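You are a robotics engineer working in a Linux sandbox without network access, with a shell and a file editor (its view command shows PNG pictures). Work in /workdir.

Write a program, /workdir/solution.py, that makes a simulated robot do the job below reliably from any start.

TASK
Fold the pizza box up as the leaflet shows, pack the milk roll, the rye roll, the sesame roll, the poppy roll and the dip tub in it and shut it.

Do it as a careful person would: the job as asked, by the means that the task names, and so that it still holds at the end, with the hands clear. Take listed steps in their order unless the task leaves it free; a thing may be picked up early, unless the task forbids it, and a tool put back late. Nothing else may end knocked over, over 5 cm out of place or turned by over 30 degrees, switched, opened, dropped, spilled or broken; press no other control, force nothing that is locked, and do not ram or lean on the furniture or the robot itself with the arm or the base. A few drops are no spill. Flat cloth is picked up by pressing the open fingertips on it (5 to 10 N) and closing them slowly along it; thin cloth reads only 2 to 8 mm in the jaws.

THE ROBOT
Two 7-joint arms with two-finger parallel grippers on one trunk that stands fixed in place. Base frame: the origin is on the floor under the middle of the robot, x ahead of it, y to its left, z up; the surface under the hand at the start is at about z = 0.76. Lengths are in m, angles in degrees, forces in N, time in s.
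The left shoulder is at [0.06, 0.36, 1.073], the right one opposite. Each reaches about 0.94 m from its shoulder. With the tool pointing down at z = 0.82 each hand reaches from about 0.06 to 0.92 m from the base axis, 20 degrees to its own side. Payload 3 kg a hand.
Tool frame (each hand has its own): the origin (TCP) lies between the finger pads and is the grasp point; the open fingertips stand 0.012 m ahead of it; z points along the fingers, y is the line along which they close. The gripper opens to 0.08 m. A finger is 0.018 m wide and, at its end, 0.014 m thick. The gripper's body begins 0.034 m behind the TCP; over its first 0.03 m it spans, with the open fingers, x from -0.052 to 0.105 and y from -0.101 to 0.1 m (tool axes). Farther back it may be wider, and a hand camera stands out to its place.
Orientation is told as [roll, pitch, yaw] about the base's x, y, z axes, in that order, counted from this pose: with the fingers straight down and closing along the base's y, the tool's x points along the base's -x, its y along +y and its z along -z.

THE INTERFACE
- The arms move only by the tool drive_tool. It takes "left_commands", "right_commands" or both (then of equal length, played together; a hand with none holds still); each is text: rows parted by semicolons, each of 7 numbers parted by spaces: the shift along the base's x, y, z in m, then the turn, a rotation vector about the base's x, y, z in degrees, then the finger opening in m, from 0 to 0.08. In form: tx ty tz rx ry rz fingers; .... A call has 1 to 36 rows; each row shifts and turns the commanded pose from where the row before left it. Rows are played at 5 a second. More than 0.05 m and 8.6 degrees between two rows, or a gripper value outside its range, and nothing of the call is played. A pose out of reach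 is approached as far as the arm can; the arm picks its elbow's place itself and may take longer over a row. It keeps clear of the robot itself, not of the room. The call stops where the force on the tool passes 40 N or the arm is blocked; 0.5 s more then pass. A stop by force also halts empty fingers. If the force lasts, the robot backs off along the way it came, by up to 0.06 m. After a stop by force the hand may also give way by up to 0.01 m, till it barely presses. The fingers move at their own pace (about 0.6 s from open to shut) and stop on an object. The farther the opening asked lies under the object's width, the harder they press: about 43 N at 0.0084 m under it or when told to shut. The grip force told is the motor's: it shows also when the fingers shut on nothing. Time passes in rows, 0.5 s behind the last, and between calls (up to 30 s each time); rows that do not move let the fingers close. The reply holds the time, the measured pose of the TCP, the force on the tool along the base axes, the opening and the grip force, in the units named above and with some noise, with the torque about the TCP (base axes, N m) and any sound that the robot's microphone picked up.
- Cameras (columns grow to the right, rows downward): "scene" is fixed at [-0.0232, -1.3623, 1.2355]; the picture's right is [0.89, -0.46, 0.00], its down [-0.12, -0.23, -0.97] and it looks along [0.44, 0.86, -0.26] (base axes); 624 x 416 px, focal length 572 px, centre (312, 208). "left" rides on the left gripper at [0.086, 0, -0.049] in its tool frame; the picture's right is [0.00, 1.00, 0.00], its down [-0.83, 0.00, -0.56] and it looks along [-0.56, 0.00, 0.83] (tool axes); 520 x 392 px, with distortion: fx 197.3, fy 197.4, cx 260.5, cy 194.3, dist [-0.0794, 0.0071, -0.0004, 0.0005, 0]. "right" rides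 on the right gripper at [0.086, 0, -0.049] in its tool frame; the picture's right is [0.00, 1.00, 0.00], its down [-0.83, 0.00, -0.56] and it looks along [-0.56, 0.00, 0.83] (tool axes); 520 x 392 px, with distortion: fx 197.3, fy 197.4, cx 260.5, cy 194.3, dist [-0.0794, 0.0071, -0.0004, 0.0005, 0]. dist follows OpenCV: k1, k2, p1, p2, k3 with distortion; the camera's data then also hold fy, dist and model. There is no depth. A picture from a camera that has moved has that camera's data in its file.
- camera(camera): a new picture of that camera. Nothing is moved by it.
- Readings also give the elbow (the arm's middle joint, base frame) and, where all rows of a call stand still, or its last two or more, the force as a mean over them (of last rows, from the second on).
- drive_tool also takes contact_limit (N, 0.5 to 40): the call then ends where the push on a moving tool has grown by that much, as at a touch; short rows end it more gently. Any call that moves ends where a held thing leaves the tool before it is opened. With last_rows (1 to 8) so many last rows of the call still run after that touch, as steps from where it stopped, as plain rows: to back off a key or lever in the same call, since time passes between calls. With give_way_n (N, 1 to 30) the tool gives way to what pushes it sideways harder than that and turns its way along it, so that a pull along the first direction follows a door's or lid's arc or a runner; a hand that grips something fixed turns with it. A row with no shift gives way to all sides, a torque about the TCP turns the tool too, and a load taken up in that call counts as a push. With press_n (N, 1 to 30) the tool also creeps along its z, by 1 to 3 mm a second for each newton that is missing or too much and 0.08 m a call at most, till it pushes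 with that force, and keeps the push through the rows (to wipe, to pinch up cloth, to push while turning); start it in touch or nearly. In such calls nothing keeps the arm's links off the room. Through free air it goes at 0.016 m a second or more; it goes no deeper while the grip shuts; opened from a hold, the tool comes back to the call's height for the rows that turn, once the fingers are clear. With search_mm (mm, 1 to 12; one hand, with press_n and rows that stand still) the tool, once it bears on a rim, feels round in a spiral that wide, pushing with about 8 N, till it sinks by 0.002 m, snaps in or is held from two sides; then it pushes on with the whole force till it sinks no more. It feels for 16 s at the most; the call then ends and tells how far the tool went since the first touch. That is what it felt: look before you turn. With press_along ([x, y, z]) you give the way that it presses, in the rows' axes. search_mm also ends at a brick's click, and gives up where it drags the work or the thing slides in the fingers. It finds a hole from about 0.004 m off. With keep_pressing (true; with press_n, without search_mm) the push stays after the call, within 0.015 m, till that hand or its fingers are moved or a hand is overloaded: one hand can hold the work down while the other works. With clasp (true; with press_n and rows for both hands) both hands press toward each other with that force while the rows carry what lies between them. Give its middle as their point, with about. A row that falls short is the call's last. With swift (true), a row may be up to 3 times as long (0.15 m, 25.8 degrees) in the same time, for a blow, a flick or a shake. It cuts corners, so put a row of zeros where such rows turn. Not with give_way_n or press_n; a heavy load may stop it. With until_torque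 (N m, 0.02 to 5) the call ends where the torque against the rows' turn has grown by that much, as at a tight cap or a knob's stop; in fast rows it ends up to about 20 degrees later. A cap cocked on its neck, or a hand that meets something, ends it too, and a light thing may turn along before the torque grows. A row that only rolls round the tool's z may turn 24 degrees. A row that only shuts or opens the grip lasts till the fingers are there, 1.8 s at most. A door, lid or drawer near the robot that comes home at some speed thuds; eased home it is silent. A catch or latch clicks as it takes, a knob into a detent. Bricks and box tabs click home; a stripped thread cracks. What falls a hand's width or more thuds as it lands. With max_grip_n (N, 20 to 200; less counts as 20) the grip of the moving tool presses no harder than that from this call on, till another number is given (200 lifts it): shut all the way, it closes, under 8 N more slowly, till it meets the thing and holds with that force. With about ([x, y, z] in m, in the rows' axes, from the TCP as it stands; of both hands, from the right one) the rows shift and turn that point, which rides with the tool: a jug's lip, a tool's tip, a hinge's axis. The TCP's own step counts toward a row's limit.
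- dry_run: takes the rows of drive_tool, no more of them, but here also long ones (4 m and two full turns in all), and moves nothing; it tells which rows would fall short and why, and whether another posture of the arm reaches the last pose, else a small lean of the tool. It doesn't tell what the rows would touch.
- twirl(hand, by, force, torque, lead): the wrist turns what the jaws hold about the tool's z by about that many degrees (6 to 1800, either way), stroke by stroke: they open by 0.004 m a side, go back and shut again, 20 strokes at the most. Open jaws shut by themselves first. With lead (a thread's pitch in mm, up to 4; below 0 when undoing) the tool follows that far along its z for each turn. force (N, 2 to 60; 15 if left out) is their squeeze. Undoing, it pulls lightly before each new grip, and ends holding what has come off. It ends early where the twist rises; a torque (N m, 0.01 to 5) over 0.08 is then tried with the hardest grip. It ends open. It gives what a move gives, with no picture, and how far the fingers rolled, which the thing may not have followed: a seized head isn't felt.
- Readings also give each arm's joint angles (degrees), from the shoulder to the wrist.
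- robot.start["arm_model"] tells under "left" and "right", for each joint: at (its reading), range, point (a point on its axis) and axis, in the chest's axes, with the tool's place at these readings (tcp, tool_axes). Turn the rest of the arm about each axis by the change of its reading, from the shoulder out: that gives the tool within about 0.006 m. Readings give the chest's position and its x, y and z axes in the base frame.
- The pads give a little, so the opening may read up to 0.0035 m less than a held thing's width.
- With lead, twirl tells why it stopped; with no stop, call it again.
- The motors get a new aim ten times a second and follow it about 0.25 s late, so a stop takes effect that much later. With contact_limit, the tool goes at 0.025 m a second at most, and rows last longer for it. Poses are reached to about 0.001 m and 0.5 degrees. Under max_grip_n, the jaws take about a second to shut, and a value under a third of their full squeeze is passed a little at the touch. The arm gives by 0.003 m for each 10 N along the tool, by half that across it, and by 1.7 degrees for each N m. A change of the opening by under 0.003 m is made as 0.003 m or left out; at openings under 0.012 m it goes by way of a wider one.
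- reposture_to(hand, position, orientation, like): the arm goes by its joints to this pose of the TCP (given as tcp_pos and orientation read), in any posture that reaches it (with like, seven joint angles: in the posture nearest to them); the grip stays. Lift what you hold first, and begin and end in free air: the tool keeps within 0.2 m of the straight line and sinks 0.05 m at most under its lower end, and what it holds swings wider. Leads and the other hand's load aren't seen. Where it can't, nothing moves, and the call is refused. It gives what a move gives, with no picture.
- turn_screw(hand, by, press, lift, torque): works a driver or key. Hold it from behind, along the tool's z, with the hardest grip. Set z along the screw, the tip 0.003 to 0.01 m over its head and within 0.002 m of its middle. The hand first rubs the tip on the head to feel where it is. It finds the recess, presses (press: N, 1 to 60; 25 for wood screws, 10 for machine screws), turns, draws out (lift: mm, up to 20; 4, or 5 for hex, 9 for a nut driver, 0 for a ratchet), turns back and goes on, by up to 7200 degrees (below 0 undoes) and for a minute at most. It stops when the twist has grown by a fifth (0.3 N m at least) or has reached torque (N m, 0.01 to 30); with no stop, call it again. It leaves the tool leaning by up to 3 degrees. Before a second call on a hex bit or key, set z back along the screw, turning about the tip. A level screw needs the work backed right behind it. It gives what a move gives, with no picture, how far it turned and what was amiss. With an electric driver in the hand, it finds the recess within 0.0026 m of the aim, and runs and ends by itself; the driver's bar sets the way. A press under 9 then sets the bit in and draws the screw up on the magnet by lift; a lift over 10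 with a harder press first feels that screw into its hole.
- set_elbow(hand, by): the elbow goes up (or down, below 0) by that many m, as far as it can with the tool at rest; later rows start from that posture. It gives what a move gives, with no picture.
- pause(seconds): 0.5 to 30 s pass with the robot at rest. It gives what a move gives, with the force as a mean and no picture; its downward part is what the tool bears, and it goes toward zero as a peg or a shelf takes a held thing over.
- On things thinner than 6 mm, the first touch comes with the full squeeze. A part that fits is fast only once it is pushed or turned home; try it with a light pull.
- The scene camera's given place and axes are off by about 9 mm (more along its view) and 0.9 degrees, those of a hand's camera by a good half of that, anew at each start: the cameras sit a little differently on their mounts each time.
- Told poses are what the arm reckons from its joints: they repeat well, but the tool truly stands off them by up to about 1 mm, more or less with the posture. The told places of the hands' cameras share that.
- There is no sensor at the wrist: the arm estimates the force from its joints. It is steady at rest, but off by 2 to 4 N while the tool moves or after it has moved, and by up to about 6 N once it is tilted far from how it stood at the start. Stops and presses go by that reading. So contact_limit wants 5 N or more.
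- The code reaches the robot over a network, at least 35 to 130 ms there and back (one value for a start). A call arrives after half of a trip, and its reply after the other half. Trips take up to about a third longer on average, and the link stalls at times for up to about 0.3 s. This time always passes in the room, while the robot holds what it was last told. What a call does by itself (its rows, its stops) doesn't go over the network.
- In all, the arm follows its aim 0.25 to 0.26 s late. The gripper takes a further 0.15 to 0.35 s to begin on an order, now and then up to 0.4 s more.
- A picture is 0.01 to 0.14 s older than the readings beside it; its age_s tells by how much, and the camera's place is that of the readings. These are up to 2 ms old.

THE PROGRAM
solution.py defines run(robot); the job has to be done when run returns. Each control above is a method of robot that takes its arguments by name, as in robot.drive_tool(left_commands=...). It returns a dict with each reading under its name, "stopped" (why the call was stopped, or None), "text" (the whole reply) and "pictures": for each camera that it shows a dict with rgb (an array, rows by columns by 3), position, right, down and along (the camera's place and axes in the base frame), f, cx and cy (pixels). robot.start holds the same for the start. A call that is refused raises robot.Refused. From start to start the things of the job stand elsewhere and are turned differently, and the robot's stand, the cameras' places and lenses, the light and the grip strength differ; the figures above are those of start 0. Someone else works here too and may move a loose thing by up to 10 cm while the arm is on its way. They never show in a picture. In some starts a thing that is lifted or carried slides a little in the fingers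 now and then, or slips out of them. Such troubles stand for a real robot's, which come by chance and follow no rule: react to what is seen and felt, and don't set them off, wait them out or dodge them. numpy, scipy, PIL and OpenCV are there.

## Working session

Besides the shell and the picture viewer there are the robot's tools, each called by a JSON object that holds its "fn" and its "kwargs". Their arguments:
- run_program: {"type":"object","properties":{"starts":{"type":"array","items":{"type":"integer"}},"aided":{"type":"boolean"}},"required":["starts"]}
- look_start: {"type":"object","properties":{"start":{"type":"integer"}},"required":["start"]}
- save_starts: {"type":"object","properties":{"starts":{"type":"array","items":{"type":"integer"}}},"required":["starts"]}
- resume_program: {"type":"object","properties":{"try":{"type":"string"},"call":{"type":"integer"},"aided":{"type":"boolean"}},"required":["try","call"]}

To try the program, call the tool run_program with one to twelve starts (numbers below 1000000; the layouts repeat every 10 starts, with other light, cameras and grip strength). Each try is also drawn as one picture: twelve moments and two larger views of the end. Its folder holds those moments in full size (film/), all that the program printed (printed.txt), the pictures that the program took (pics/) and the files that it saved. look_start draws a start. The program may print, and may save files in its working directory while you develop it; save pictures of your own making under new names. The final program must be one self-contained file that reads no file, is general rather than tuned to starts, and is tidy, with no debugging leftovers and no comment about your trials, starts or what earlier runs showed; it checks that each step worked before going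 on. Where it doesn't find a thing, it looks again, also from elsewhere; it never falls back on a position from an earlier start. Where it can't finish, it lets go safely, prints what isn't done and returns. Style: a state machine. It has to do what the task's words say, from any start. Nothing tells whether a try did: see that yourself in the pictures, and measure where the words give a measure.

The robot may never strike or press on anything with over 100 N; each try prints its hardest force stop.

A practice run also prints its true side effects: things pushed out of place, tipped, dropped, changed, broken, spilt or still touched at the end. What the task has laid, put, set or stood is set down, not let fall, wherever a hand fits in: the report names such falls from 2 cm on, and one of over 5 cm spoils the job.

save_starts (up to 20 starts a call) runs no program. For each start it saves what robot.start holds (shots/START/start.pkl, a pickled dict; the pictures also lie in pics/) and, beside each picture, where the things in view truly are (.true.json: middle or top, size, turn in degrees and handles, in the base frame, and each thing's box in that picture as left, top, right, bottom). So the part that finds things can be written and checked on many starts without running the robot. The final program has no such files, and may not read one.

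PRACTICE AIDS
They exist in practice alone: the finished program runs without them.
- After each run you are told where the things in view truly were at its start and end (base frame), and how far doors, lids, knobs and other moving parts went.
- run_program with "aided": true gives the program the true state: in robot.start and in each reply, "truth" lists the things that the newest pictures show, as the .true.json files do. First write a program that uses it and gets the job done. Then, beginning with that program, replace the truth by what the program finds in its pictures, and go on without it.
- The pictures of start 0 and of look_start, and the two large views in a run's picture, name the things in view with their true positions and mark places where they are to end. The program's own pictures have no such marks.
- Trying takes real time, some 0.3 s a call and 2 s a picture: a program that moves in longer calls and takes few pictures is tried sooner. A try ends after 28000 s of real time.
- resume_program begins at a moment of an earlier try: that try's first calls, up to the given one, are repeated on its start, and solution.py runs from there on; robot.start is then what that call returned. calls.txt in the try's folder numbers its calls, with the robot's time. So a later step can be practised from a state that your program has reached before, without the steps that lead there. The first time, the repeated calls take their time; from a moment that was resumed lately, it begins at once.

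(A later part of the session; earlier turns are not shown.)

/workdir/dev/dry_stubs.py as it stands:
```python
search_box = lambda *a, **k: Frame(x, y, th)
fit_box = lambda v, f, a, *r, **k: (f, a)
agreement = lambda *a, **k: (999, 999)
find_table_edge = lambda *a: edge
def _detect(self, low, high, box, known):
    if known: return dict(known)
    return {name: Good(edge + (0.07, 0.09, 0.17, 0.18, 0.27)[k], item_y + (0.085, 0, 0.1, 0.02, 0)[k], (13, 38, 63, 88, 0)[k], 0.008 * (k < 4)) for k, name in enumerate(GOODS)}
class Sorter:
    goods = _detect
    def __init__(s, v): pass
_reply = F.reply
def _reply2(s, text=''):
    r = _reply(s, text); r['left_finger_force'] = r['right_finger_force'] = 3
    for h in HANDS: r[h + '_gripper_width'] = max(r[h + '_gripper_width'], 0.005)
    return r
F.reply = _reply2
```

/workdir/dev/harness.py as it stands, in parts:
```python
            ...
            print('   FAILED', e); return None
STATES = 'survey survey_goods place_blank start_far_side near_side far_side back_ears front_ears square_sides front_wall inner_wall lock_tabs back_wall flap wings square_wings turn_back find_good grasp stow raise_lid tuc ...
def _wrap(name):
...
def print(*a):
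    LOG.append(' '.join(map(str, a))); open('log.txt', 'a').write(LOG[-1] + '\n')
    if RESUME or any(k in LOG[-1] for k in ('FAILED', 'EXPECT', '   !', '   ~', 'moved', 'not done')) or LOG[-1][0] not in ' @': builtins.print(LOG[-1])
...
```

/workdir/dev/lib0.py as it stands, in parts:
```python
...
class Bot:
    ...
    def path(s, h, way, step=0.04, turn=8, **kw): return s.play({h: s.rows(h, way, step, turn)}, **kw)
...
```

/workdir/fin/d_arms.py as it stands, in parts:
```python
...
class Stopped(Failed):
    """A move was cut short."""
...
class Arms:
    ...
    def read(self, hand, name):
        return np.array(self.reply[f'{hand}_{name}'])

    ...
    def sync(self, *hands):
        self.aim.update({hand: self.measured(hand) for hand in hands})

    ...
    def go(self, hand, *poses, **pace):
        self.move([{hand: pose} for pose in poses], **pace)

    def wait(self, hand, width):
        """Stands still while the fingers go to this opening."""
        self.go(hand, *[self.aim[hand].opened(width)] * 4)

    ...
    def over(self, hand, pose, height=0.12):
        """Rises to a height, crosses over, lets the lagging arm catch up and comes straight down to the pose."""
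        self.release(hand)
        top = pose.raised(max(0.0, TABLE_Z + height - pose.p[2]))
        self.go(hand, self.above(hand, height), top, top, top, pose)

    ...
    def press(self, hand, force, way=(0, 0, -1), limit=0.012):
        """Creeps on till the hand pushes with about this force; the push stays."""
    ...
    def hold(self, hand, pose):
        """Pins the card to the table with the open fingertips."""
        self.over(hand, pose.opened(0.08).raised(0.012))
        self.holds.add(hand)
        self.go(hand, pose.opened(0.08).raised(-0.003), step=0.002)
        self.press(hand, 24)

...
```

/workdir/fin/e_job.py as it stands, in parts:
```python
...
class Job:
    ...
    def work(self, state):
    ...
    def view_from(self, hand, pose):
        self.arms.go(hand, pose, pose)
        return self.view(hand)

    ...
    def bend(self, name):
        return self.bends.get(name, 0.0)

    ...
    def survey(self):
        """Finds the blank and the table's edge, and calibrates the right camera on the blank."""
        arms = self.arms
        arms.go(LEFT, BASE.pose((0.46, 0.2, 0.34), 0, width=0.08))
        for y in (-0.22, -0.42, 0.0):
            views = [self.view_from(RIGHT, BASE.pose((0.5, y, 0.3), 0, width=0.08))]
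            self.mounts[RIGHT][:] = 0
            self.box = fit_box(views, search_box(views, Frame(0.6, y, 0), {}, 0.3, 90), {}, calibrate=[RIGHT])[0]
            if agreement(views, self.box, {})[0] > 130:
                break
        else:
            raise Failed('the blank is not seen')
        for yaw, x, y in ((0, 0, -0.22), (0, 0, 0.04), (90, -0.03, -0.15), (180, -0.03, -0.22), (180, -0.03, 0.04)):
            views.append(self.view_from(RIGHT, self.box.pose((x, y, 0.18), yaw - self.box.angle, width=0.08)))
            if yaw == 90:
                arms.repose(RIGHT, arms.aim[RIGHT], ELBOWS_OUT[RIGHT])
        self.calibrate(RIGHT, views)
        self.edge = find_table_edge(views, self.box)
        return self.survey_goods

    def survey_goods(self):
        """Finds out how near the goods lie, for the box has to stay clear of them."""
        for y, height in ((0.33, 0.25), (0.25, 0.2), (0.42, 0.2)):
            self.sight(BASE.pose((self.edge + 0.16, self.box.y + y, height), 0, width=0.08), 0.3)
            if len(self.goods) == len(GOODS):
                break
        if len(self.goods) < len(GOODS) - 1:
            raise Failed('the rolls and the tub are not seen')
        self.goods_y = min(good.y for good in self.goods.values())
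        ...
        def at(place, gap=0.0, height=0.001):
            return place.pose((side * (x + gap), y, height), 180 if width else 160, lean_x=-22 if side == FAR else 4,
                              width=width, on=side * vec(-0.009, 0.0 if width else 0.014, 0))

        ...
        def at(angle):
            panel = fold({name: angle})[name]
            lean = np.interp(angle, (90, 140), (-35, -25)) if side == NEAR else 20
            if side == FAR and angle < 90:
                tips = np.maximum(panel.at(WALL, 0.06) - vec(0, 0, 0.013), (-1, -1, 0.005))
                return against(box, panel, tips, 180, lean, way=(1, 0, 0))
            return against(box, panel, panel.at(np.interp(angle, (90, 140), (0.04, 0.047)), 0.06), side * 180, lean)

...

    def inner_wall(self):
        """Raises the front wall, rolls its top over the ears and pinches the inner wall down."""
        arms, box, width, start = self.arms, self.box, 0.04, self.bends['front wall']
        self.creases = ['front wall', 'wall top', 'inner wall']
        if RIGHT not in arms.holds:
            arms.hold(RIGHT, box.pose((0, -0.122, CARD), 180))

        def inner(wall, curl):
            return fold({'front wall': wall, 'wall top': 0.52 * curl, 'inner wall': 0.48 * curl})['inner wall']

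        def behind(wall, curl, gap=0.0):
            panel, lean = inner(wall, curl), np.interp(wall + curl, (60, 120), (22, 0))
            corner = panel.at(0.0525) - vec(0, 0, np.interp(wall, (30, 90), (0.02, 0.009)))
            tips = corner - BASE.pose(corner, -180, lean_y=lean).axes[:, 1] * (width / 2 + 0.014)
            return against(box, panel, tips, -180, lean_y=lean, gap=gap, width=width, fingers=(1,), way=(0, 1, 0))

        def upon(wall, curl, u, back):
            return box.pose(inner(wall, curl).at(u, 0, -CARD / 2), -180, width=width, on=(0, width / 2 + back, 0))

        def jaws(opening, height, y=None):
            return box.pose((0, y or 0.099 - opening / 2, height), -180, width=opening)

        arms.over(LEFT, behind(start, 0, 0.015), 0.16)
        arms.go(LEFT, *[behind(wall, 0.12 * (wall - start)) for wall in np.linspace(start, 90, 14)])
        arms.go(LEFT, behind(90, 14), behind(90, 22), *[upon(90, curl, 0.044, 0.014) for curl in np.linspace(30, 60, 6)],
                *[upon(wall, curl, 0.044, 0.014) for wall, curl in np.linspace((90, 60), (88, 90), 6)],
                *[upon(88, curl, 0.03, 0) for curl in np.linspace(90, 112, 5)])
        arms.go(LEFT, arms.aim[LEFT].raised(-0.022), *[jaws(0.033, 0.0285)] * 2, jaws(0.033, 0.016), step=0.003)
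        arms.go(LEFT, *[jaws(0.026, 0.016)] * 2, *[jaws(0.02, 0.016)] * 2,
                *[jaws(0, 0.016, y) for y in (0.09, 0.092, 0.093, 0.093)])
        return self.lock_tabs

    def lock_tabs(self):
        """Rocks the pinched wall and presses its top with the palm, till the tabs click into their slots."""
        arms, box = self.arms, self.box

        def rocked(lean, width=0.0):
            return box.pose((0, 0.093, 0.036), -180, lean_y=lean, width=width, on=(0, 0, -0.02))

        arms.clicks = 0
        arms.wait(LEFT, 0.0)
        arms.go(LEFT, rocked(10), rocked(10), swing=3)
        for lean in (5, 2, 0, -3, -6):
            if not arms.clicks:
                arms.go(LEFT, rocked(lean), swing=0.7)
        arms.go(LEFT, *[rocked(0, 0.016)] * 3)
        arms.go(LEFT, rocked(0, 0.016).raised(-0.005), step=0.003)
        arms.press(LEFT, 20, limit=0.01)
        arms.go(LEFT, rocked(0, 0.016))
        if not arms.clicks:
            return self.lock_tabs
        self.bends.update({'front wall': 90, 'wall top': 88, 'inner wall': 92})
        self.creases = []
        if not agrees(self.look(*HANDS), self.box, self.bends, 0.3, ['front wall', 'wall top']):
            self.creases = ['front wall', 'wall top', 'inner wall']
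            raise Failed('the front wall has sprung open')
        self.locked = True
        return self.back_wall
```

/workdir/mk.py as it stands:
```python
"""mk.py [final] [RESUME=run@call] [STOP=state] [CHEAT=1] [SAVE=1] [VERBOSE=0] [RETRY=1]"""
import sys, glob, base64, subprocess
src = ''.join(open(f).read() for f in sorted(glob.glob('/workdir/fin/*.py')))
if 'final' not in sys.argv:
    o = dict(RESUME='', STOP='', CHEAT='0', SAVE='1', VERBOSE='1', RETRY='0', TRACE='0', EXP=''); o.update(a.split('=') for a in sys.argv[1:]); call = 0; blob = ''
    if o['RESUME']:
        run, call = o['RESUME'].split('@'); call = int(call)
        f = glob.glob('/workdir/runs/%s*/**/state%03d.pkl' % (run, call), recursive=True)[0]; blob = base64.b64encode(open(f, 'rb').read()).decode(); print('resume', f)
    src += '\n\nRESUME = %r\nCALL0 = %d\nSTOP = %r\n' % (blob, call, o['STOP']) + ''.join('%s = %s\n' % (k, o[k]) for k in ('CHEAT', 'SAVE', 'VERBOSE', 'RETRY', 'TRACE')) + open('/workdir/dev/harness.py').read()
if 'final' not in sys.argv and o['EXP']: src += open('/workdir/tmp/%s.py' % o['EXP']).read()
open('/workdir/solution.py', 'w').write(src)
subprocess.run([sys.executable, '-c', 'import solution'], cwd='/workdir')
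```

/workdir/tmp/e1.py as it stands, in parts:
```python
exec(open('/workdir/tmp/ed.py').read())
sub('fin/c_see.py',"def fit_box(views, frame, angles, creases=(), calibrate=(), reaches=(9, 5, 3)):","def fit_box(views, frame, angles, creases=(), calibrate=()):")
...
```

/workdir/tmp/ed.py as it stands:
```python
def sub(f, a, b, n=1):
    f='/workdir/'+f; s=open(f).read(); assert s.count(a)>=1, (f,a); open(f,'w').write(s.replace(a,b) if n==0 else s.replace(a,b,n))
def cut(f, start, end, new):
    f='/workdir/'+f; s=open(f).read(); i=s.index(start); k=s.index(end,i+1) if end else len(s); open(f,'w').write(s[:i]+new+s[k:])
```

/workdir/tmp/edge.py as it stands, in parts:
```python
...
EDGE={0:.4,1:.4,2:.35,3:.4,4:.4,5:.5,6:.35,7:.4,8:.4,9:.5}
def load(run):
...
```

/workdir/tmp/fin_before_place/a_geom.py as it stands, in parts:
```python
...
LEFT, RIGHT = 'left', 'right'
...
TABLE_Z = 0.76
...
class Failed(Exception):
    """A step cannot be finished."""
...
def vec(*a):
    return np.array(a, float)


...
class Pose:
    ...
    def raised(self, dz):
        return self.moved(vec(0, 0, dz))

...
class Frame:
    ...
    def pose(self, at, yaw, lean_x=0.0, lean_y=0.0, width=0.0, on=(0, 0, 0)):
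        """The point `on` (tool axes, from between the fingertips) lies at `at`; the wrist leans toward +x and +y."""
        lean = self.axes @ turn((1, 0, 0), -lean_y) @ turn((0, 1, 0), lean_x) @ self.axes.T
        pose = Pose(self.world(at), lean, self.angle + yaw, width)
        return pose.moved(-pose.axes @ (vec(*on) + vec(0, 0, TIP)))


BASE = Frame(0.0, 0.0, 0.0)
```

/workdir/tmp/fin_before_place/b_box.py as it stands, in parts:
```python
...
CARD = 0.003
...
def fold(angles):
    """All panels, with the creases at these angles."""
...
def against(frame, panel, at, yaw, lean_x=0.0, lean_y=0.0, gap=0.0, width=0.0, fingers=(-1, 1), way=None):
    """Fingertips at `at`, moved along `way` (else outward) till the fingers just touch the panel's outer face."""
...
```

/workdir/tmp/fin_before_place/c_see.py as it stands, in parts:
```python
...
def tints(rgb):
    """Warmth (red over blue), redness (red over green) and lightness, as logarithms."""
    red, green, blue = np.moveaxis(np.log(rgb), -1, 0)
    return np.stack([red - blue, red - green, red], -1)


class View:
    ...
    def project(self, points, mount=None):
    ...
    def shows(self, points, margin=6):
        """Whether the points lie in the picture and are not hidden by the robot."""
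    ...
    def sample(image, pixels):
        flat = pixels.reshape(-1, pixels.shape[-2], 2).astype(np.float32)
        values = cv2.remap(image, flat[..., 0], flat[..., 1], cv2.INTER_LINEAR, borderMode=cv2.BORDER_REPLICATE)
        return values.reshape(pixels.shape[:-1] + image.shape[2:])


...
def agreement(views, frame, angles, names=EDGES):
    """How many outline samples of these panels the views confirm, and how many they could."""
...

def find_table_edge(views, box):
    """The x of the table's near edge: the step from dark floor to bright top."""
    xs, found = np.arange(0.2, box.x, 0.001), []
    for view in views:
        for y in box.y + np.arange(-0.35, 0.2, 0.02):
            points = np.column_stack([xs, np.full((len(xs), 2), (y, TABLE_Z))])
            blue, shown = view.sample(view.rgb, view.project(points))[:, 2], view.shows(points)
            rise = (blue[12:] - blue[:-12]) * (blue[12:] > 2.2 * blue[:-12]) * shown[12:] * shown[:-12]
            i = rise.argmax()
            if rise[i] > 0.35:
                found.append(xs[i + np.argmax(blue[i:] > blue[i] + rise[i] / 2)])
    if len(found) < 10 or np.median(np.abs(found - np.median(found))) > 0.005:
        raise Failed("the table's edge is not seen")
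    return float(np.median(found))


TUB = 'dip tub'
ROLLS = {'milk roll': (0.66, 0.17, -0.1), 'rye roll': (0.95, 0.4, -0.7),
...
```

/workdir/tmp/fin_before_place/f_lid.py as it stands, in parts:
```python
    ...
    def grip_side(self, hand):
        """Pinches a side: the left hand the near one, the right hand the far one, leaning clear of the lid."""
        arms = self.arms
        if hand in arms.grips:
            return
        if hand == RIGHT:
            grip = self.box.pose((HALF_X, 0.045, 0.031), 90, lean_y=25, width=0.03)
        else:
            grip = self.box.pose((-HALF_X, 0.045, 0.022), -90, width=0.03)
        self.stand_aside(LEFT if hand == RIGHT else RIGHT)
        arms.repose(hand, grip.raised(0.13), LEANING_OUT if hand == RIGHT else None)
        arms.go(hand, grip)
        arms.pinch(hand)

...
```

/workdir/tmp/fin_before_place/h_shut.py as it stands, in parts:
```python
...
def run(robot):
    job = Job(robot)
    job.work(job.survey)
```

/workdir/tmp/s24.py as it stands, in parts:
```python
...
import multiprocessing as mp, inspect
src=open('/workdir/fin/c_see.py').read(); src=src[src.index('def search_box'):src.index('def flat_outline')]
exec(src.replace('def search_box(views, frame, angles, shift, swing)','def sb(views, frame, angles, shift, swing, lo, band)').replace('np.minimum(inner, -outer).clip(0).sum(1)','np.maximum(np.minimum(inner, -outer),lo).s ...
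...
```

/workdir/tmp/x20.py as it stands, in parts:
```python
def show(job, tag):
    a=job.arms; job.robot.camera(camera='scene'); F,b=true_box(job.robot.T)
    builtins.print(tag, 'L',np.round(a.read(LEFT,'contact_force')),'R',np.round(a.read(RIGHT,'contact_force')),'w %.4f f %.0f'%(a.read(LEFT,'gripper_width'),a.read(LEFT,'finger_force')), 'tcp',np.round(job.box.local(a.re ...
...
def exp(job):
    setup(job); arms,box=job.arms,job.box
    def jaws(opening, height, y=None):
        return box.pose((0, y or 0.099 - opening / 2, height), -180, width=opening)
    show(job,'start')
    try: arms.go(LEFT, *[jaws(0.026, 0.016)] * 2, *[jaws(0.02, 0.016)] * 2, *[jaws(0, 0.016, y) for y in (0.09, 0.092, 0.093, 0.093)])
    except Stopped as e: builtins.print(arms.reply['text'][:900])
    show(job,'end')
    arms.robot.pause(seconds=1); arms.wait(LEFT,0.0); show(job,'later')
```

```bash
cd /workdir; python - <<'EOF'
s=open('tmp/x20.py').read()
s=s[:s.index("    show(job,'start')")]+'''    arms.sync(RIGHT); arms.aim[RIGHT]=job.box.pose((0,-.122,CARD-.007),180,width=.08)
    arms.go(RIGHT, arms.aim[RIGHT].raised(0.004)); show(job,'eased')
    try: arms.go(LEFT, *[jaws(0.026, 0.016)] * 2, *[jaws(0.02, 0.016)] * 2, *[jaws(0, 0.016, y) for y in (0.09, 0.092, 0.093, 0.093)])
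    except Stopped as e: pass
    show(job,'end')
    def rocked(lean, width=0.0):
        return box.pose((0, 0.093, 0.036), -180, lean_y=lean, width=width, on=(0, 0, -0.02))
    arms.clicks = 0
    arms.wait(LEFT, 0.0); show(job,'wait')
    arms.go(LEFT, rocked(10), rocked(10), swing=3); show(job,'10')
    for lean in (5, 2, 0, -3, -6):
        if not arms.clicks:
            arms.go(LEFT, rocked(lean), swing=0.7); show(job,lean)
    arms.go(LEFT, *[rocked(0, 0.016)] * 3); show(job,'open')
    arms.go(LEFT, rocked(0, 0.016).raised(-0.005), step=0.003)
    arms.press(LEFT, 20, limit=0.01); show(job,'pressed')
    arms.go(LEFT, rocked(0, 0.016)); show(job,'up')
'''
open('tmp/x21.py','w').write(s)
EOF
python mk.py EXP=x21 SAVE=0
```

```text
(no output)
```

{"fn": "resume_program", "kwargs": {"try": "102_start2022", "call": 177, "aided": true}}

```text
start 2022: the program ran to its end; ended at 399 s after 23 calls; force stops 0; side effects: roll box is still touched; roll box lid is still touched; picture: runs/105_start2022/film.png
truly, at the start (base frame, m): pizza box middle [0.549, -0.22, 0.761], turned -157.0 degrees; milk roll middle [0.437, 0.172, 0.782], turned -90.0 degrees; pizza box inside top [0.55, -0.221, 0.763], turned -157.0 degrees; rye roll middle [0.437, 0.088, 0.781], turned -65.0 degrees; sesame roll middle [0.523, 0.172, 0.781], turned -40.0 degrees; poppy roll middle [0.523, 0.088, 0.781], turned -15.0 degrees; dip tub middle [0.62, 0.086, 0.773], turned -82.0 degrees; pizza box leaflet middle [0.78, 0.21, 0.893], turned -75.0 degrees; pizza box front wall middle [0.501, -0.107, 0.761], turned to -0.0 degrees (shut 90.0, open 0.0); pizza box wall top middle [0.489, -0.079, 0.761], turned to -0.0 degrees (shut 90.0, open 0.0); pizza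 box right front ear middle [0.392, -0.154, 0.761], turned to -0.0 degrees (shut 90.0, open 0.0); pizza box inner wall middle [0.477, -0.052, 0.761], turned to -0.0 degrees (shut 90.0, open 0.0); pizza box right side middle [0.441, -0.266, 0.761], turned to 0.0 degrees (shut 90.0, open 0.0); pizza box left front ear middle [0.609, -0.061, 0.761], turned to -0.0 degrees (shut 90.0, open 0.0); pizza box left side middle [0.658, -0.173, 0.761], turned to 0.0 degrees (shut 90.0, open 0.0); pizza box back wall middle [0.598, -0.333, 0.761], turned to -0.0 degrees (shut 90.0, open 0.0)
truly, at the end (base frame, m): pizza box middle [0.402, -0.181, 0.761], turned 179.0 degrees; pizza box inside top [0.402, -0.182, 0.763], turned 179.0 degrees; rye roll middle [0.437, 0.088, 0.781], turned -65.0 degrees; sesame roll middle [0.523, 0.172, 0.781], turned -40.0 degrees; poppy roll middle [0.523, 0.088, 0.781], turned -15.0 degrees; dip tub middle [0.62, 0.086, 0.773], turned -82.0 degrees; pizza box front wall middle [0.403, -0.084, 0.788], turned to 89.5 degrees (shut 90.0, open 0.0); pizza box inner wall middle [0.403, -0.091, 0.789], turned to 92.3 degrees (shut 90.0, open 0.0); pizza box back wall middle [0.4, -0.304, 0.761], turned to 0.0 degrees (shut 90.0, open 0.0); pizza box wall top middle [0.403, -0.087, 0.815], turned to 87.0 degrees (shut 90.0, open 0.0); pizza box left front ear middle [0.465, -0.088, 0.788], turned to 89.6 degrees (shut 90.0, open 0.0); pizza box left back ear middle [0.463, -0.277, 0.788], turned to 85.0 degrees (shut 90.0, open 0.0); pizza box right back ear middle [0.338, -0.276, 0.788], turned to 85.2 degrees (shut 90.0, open 0.0); pizza box lid middle [0.399, -0.422, 0.761], turned to 0.0 degrees (shut 90.0, open 0.0); pizza box left side middle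 [0.493, -0.182, 0.788], turned to 89.9 degrees (shut 90.0, open 0.0); pizza box right side middle [0.31, -0.18, 0.788], turned to 89.6 degrees (shut 90.0, open 0.0)
truly, parts that move: pizza box front wall turns from 90 (shut) to 0 (open) degrees: -0 at the start, -0 to 90.5 on the way, 89.5 at the end; pizza box wall top turns from 90 (shut) to 0 (open) degrees: -0 at the start, -0 to 97.2 on the way, 87 at the end; pizza box right front ear turns from 90 (shut) to 0 (open) degrees: -0 at the start, -0 to 90.1 on the way, 89.6 at the end; pizza box inner wall turns from 90 (shut) to 0 (open) degrees: -0 at the start, -0 to 111.6 on the way, 92.3 at the end; pizza box right side turns from 90 (shut) to 0 (open) degrees: 0 at the start, 0 to 89.6 on the way, 89.6 at the end; pizza box left front ear turns from 90 (shut) to 0 (open) degrees: -0 at the start, -0 to 90.1 on the way, 89.6 at the end; pizza box left side turns from 90 (shut) to 0 (open) degrees: 0 at the start, 0 to 90 on the way, 89.9 at the end; pizza box back wall turns from 90 (shut) to 0 (open) degrees: -0 at the start, -0 to -0 on the way, 0 at the end
eased L [1. 0. 5.] R [ 4. -1. 11.] w 0.0330 f 1 tcp [ 0.  82.5 29.6] [-0.9  0.4] [88.6, 97.2, 51.2] None False
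end L [-2.  2.  9.] R [ 3.  2. 10.] w 0.0092 f 20 tcp [-1.  94.2 30.4] [-1.4  0.8] [90.0, 70.5, 109.6] None False
wait L [-2.  2.  5.] R [ 3.  1. 10.] w 0.0090 f 33 tcp [-1.  94.1 30.4] [-1.4  0.8] [90.0, 71.0, 109.1] None False
10 L [-0.  5.  6.] R [ 2. -1. 10.] w 0.0110 f 33 tcp [-0.9 94.2 30.2] [-1.4  0.3] [90.0, 68.4, 111.6] None False
5 L [-0.  6.  8.] R [ 2. -1. 11.] w 0.0099 f 33 tcp [-0.7 94.  29.9] [-1.4  0.3] [89.8, 75.4, 104.9] None False
2 L [2. 1. 7.] R [ 2. -0. 11.] w 0.0092 f 33 tcp [-0.7 93.9 29.7] [-1.4  0.3] [89.7, 79.2, 101.2] None False
0 L [ 1. -2.  4.] R [ 2. -1. 11.] w 0.0092 f 33 tcp [-0.7 94.  29.6] [-1.4  0.3] [89.6, 80.7, 99.7] None True
open L [1. 2. 1.] R [ 2. -1. 11.] w 0.0163 f 0 tcp [-0.6 94.5 27.5] [-1.4  0.3] [89.5, 80.4, 98.7] None False
pressed L [-0.  4. 18.] R [ 3. -1. 10.] w 0.0163 f 0 tcp [-0.4 93.2 22. ] [-1.4  0.3] [90.5, 86.9, 92.3] None False
up L [ 1.  2. -0.] R [ 3. -0. 10.] w 0.0163 f 0 tcp [-0.4 94.  27.3] [-1.4  0.3] [89.5, 87.0, 92.3] None False
```

```bash
cd /workdir; cp -r fin tmp/fin_v2
python - <<'EOF'
exec(open('/workdir/tmp/ed.py').read())
f='/workdir/fin/e_job.py'
cut(f,"    def inner_wall(self):","    def lock_tabs(self):",'''    def inner_wall(self):
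        """Raises the front wall, rolls its top over the ears and pinches the inner wall down."""
        arms, box, width, start = self.arms, self.box, 0.04, self.bends['front wall']
        curled = self.bend('wall top') + self.bend('inner wall')
        self.creases = ['front wall', 'wall top', 'inner wall']
        if RIGHT not in arms.holds:
            arms.hold(RIGHT, box.pose((0, -0.122, CARD), 180))

        def inner(wall, curl):
            curl = max(curl, curled)
            return fold({'front wall': wall, 'wall top': 0.52 * curl, 'inner wall': 0.48 * curl})['inner wall']

        def behind(wall, curl, gap=0.0):
            panel, lean = inner(wall, curl), np.interp(wall + curl, (60, 120), (22, 0))
            corner = panel.at(0.0525) - vec(0, 0, np.interp(wall, (30, 90), (0.02, 0.009)))
            tips = corner - BASE.pose(corner, -180, lean_y=lean).axes[:, 1] * (width / 2 + 0.014)
            return against(box, panel, tips, -180, lean_y=lean, gap=gap, width=width, fingers=(1,), way=(0, 1, 0))

        def upon(wall, curl, u, back):
            return box.pose(inner(wall, curl).at(u, 0, -CARD / 2), -180, width=width, on=(0, width / 2 + back, 0))

        def round_curl(wall, lean, opening, gap=0.0):
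            """One finger under the front wall, the other over the curled inner wall."""
            tip = fold({'front wall': wall})['front wall'].at(0.04, 0, -CARD / 2) + vec(0, gap, 0)
            return box.pose(tip, -180, lean_y=lean, width=opening, on=(0, -opening / 2, 0))

        def jaws(opening, height, y=None):
            return box.pose((0, y or 0.099 - opening / 2, height), -180, width=opening)

        if curled < 60:
            arms.over(LEFT, behind(start, 0, 0.015), 0.16)
            arms.go(LEFT, *[behind(wall, 0.12 * (wall - start)) for wall in np.linspace(start, 90, 14)])
            arms.go(LEFT, behind(90, 14), behind(90, 22), *[upon(90, curl, 0.044, 0.014) for curl in np.linspace(30, 60, 6)],
                    *[upon(wall, curl, 0.044, 0.014) for wall, curl in np.linspace((90, 60), (88, 90), 6)],
                    *[upon(88, curl, 0.03, 0) for curl in np.linspace(90, 112, 5)])
        else:
            arms.over(LEFT, round_curl(start, 40, 0.08, 0.015), 0.16)
            arms.go(LEFT, *[round_curl(wall, 40, 0.08) for wall in np.linspace(start, 86, 12)],
                    *[round_curl(86, 40, 0.055)] * 4, *[round_curl(86, *leg) for leg in np.linspace((40, 0.055), (0, width), 11)])
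        arms.go(LEFT, upon(88, 112, 0.03, 0).raised(-0.022), *[jaws(0.033, 0.0285)] * 2, jaws(0.033, 0.016), step=0.003)
        # The pinch jolts the box, so the pinning hand eases off.
        arms.go(RIGHT, arms.aim[RIGHT].raised(0.004))
        arms.go(LEFT, *[jaws(0.026, 0.016)] * 2, *[jaws(0.02, 0.016)] * 2,
                *[jaws(0, 0.016, y) for y in (0.09, 0.092, 0.093, 0.093)])
        return self.lock_tabs

''')
EOF
cat tmp/ed.py; grep -n "def lock_tabs" fin/e_job.py; sed -n 1,60p dev/dry.py
```

```text
def sub(f, a, b, n=1):
    f='/workdir/'+f; s=open(f).read(); assert s.count(a)>=1, (f,a); open(f,'w').write(s.replace(a,b) if n==0 else s.replace(a,b,n))
def cut(f, start, end, new):
    f='/workdir/'+f; s=open(f).read(); i=s.index(start); k=s.index(end,i+1) if end else len(s); open(f,'w').write(s[:i]+new+s[k:])
411:    def lock_tabs(self):
"""Kinematic dry run of the job on the layouts."""
import sys, glob, io, contextlib; sys.path.insert(0, '/workdir/dev')
import fake, kin, pickle
exec(''.join(open(f).read() for f in sorted(glob.glob('/workdir/fin/*.py'))))
LAY = [(.604,-.255,2,.4,.03),(.627,-.153,-15,.4,.11),(.549,-.22,23,.35,.085),(.608,-.288,9,.4,.062),(.563,-.32,16,.4,-.012),(.717,-.247,4,.5,.09),(.552,-.187,-30,.35,.14),(.586,-.151,9.3,.4,.129),(.614,-.148,5,.4,.132),(.676,-.15,15,.5,.117)]
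class V:
    rgb = None
    def sample(s, *a): return np.ones((1, 11, 3))
    def project(s, p): return np.zeros((11, 2))
class Dry(Job):
    def view(self, hand): return V()
    def locate(self, views): pass
    def calibrate(self, hand, views): self.mounts[hand][0] = 1e-9
class F(fake.Fake):
    def reply(s, text=''): return fake.Fake.reply(s, 'click')
exec(open('/workdir/dev/dry_stubs.py').read())
import os
exec(os.environ.get('SET', ''))
for i in map(int, sys.argv[1]):
    x, y, th, edge, item_y = LAY[i]; s = pickle.load(open(f'/workdir/shots/{i}/start.pkl', 'rb'))
    r = F(edge, {h: s[h + '_joint angles'] for h in HANDS}); r.trace = os.environ.get('TRACE', ''); r.verbose = len(sys.argv) > 2; job = Dry(r); state = job.survey; print('== layout', i)
    again = [a.split('>') for a in os.environ.get('AGAIN', '').split()]
    while state:
        name = state.__name__; state = state(); o = io.StringIO()
        if again and name == again[0][0]: state = getattr(job, again.pop(0)[1]); job.recover(); print('again', state.__name__)
        with contextlib.redirect_stdout(o): r.report(name)
        if len(sys.argv) > 2 or not o.getvalue().strip().endswith('|'): print(o.getvalue().strip())
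    print('time', r.t)Traceback (most recent call last):
  File "<stdin>", line 3, in <module>
  File "<string>", line 4, in cut
FileNotFoundError: [Errno 2] No such file or directory: '/workdir//workdir/fin/e_job.py'
```

```bash
cd /workdir; python - <<'EOF'
exec(open('/workdir/tmp/ed.py').read())
f='fin/e_job.py'
cut(f,"    def inner_wall(self):","    def lock_tabs(self):",'''    def inner_wall(self):
        """Raises the front wall, rolls its top over the ears and pinches the inner wall down."""
        arms, box, width, start = self.arms, self.box, 0.04, self.bends['front wall']
        curled = self.bend('wall top') + self.bend('inner wall')
        self.creases = ['front wall', 'wall top', 'inner wall']
        if RIGHT not in arms.holds:
            arms.hold(RIGHT, box.pose((0, -0.122, CARD), 180))

        def inner(wall, curl):
            curl = max(curl, curled)
            return fold({'front wall': wall, 'wall top': 0.52 * curl, 'inner wall': 0.48 * curl})['inner wall']

        def behind(wall, curl, gap=0.0):
            panel, lean = inner(wall, curl), np.interp(wall + curl, (60, 120), (22, 0))
            corner = panel.at(0.0525) - vec(0, 0, np.interp(wall, (30, 90), (0.02, 0.009)))
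            tips = corner - BASE.pose(corner, -180, lean_y=lean).axes[:, 1] * (width / 2 + 0.014)
            return against(box, panel, tips, -180, lean_y=lean, gap=gap, width=width, fingers=(1,), way=(0, 1, 0))

        def upon(wall, curl, u, back):
            return box.pose(inner(wall, curl).at(u, 0, -CARD / 2), -180, width=width, on=(0, width / 2 + back, 0))

        def round_curl(wall, lean, opening, gap=0.0):
            """One finger under the front wall, the other over the curled inner wall."""
            tip = fold({'front wall': wall})['front wall'].at(0.04, 0, -CARD / 2) + vec(0, gap, 0)
            return box.pose(tip, -180, lean_y=lean, width=opening, on=(0, -opening / 2, 0))

        def jaws(opening, height, y=None):
            return box.pose((0, y or 0.099 - opening / 2, height), -180, width=opening)

        if curled < 60:
            arms.over(LEFT, behind(start, 0, 0.015), 0.16)
            arms.go(LEFT, *[behind(wall, 0.12 * (wall - start)) for wall in np.linspace(start, 90, 14)])
            arms.go(LEFT, behind(90, 14), behind(90, 22), *[upon(90, curl, 0.044, 0.014) for curl in np.linspace(30, 60, 6)],
                    *[upon(wall, curl, 0.044, 0.014) for wall, curl in np.linspace((90, 60), (88, 90), 6)],
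                    *[upon(88, curl, 0.03, 0) for curl in np.linspace(90, 112, 5)])
        else:
            arms.over(LEFT, round_curl(start, 40, 0.08, 0.015), 0.16)
            arms.go(LEFT, *[round_curl(wall, 40, 0.08) for wall in np.linspace(start, 86, 12)],
                    *[round_curl(86, 40, 0.055)] * 4, *[round_curl(86, *leg) for leg in np.linspace((40, 0.055), (0, width), 11)])
        arms.go(LEFT, upon(88, 112, 0.03, 0).raised(-0.022), *[jaws(0.033, 0.0285)] * 2, jaws(0.033, 0.016), step=0.003)
        # The pinch jolts the box, so the pinning hand eases off.
        arms.go(RIGHT, arms.aim[RIGHT].raised(0.004))
        arms.go(LEFT, *[jaws(0.026, 0.016)] * 2, *[jaws(0.02, 0.016)] * 2,
                *[jaws(0, 0.016, y) for y in (0.09, 0.092, 0.093, 0.093)])
        return self.lock_tabs

''')
f='fin/c_see.py'
cut(f,"def find_table_edge(views, box):","TUB = 'dip tub'",'''def find_table_edge(views, box):
    """The x of the table's near edge: where most lines across it step up from the floor to the light, grey top."""
    xs, found = np.arange(0.2, box.x, 0.001), []
    for view in views:
        for y in box.y + np.arange(-0.35, 0.2, 0.02):
            points = np.column_stack([xs, np.full((len(xs), 2), (y, TABLE_Z))])
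            rgb, shown = view.sample(view.rgb, view.project(points)), view.shows(points)
            blue, grey = rgb[:, 2], tints(rgb)[:, 0] < 0.2
            rise = (blue[12:] - blue[:-12]) * (blue[12:] > 1.25 * blue[:-12]) * grey[12:] * shown[12:] * shown[:-12]
            i = rise.argmax()
            if rise[i] > 0.2:
                found.append(xs[i + np.argmax(blue[i:] > blue[i] + rise[i] / 2)])
    alike = max(([other for other in found if abs(other - x) < 0.005] for x in found), key=len, default=[])
    return float(np.median(alike)) if len(alike) >= max(10, len(found) / 2) else None


''')
EOF
cat >> tmp/edge.py <<'EOF'
EOF
cat > tmp/edge2.py <<'EOF'
import sys; sys.path.insert(0,'/workdir/tmp')
from edge import *
from multiprocessing import Pool
import inspect
s=open('/workdir/fin/c_see.py').read(); s=s[s.index('def find_table_edge'):s.index("TUB = 'dip")].replace('return float(np.median(alike)) if','return (round(float(np.median(alike)),4),len(alike),len(found)) if').replace('else None','else (None,len(alike),len(found))')
exec(s)
def one(run):
    try:
        views,box=load(run); n=int(run.split('start')[1]); e=find_table_edge(views,box)
        return '%s %s %s %.2f'%(run[14:], e, e[0] and round((e[0]-EDGE[n%10])*1000,1), np.divide(*agreement(views,box,{})))
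    except Exception as e: return run+' '+repr(e)
runs=[r for k in sys.argv[1:] for r in sorted(glob.glob('/workdir/runs/%s_start*'%k))]
with Pool(4) as p: print('\n'.join(p.map(one,runs)))
EOF
nproc; time python tmp/edge2.py 089 099 100 102
```

```text
2
089_start1030 (0.402, 101, 102) 2.0 0.99
089_start1031 (0.4, 91, 95) 0.0 0.99
089_start1032 (0.351, 93, 94) 1.0 0.99
089_start1033 (0.4, 98, 99) 0.0 0.99
089_start1034 (0.401, 81, 82) 1.0 0.96
089_start1035 (0.5, 99, 99) 0.0 0.98
089_start1036 (0.35, 72, 89) 0.0 0.89
089_start1038 (0.4, 94, 95) 0.0 0.99
089_start1039 (0.5, 94, 94) 0.0 0.99
089_start21 (0.399, 91, 93) -1.0 0.99
099_start1050 (0.401, 100, 101) 1.0 0.99
099_start1051 (0.4, 96, 97) 0.0 0.99
099_start1052 (0.35, 96, 98) 0.0 0.99
099_start1053 (0.401, 99, 100) 1.0 0.99
099_start1054 (0.4, 85, 86) 0.0 0.95
099_start1055 (0.501, 88, 90) 1.0 0.99
099_start1056 (0.351, 77, 88) 1.0 0.91
099_start1057 (0.401, 97, 98) 1.0 0.99
099_start1058 (0.4, 100, 100) 0.0 0.99
099_start1059 (0.501, 93, 93) 1.0 0.98
100_start2000 (0.399, 94, 94) -1.0 0.98
100_start2001 (0.401, 95, 97) 1.0 0.99
100_start2002 (0.351, 93, 94) 1.0 0.99
100_start2003 (0.4, 100, 100) 0.0 0.99
100_start2004 (0.4, 82, 83) 0.0 0.97
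100_start2005 (0.499, 88, 88) -1.0 0.98
100_start2006 (0.351, 71, 86) 1.0 0.89
100_start2007 (0.401, 99, 100) 1.0 0.99
100_start2008 (0.399, 97, 97) -1.0 0.99
100_start2009 (0.501, 92, 93) 1.0 0.99
100_start2011 (0.4, 97, 98) 0.0 0.99
100_start2014 (0.401, 86, 87) 1.0 0.99
102_start2020 (0.4, 98, 98) 0.0 0.99
102_start2021 (0.401, 94, 97) 1.0 0.99
102_start2022 (0.351, 95, 96) 1.0 0.99
102_start2023 (0.401, 98, 98) 1.0 0.99
102_start2024 (0.401, 86, 87) 1.0 0.96
102_start2025 (0.501, 100, 101) 1.0 0.99
102_start2026 (0.35, 75, 92) 0.0 0.89
102_start2027 (0.4, 95, 95) 0.0 0.99
102_start2028 (0.4, 91, 91) 0.0 0.99
102_start2029 (0.501, 92, 93) 1.0 0.98
102_start2034 (0.401, 83, 84) 1.0 0.97
102_start2035 (0.5, 95, 95) 0.0 0.98
real	0m40.058s
user	1m3.009s
sys	0m16.186s
```

```bash
cd /workdir; python - <<'EOF'
exec(open('/workdir/tmp/ed.py').read())
sub('fin/c_see.py',"len(found) / 2) else None","len(found) / 2) else 0.0")
sub('fin/c_see.py','''step up from the floor to the light, grey top."""''','''step up from the floor to the light, grey top. 0 if unseen."""''')
sub('fin/e_job.py','''        self.edge = find_table_edge(views, self.box)
        return self.survey_goods
''','''        self.edge = find_table_edge(views, self.box)
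        return self.survey_goods if self.edge else self.survey_table

    def survey_table(self):
        """Looks for the table's edge once more, from higher up and nearer to it."""
        posts = [BASE.pose((self.box.x - 0.08, self.box.y + y, 0.26), 180, width=0.08) for y in (0.0, -0.15)]
        self.edge = find_table_edge([self.view_from(RIGHT, post) for post in posts], self.box)
        if not self.edge:
            raise Failed("the table's edge is not seen")
        return self.survey_goods
''')
sub('dev/harness.py',"STATES = 'survey survey_goods","STATES = 'survey survey_table survey_goods")
EOF
cat > tmp/x22.py <<'EOF'

def exp(job):
    """faults in inner_wall at growing depth; table edge from the second look"""
    g = globals(); real = g['find_table_edge']; calls = []
    def edge(views, box):
        calls.append(1); e = real(views, box); print('edge', e); return e if len(calls) > 1 else 0.0
    g['find_table_edge'] = edge
    variant = int(job.arms.read(RIGHT, 'tcp_pos')[0] * 1e4) % 3; print('variant', variant)
    plan = [['upon', 'low', 'pinch'], ['pinch', 'lock'], ['low', 'lock']][variant]
    go = job.arms.go
    def faulty(hand, *poses, **pace):
        go(hand, *poses, **pace)
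        if hand == LEFT and plan:
            kind = {('inner_wall', 19): 'upon', ('inner_wall', 8): 'pinch', ('lock_tabs', 2): 'lock'}.get((job.state, len(poses)))
            if job.state == 'inner_wall' and pace.get('step') == 0.003: kind = 'low'
            if kind == plan[0]:
                plan.pop(0); job.arms.sync(LEFT, RIGHT); raise Stopped('injected ' + kind)
    job.arms.go = faulty
    job.work(job.survey)
EOF
python mk.py EXP=x22 SAVE=0 RETRY=1 STOP=back_wall; cat dev/dry_stubs.py; SET="" python dev/dry.py 25
```

```text
search_box = lambda *a, **k: Frame(x, y, th)
fit_box = lambda v, f, a, *r, **k: (f, a)
agreement = lambda *a, **k: (999, 999)
find_table_edge = lambda *a: edge
def _detect(self, low, high, box, known):
    if known: return dict(known)
    return {name: Good(edge + (0.07, 0.09, 0.17, 0.18, 0.27)[k], item_y + (0.085, 0, 0.1, 0.02, 0)[k], (13, 38, 63, 88, 0)[k], 0.008 * (k < 4)) for k, name in enumerate(GOODS)}
class Sorter:
    goods = _detect
    def __init__(s, v): pass
_reply = F.reply
def _reply2(s, text=''):
    r = _reply(s, text); r['left_finger_force'] = r['right_finger_force'] = 3
    for h in HANDS: r[h + '_gripper_width'] = max(r[h + '_gripper_width'], 0.005)
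    return r
F.reply = _reply2
== layout 2
inner_wall   | gap=-3(hand/hand inner_wall+41)
lock_tabs    | gap=7(hand/hand look+8<lock_tabs+21)
flap         | ml=8(j4 flap+13)
time 762.4000000000212
== layout 5
inner_wall   | gap=-3(hand/hand inner_wall+41)
lock_tabs    | gap=7(hand/hand look+8<lock_tabs+21)
flap         | ml=8(j4 flap+13)
time 749.0000000000197
```

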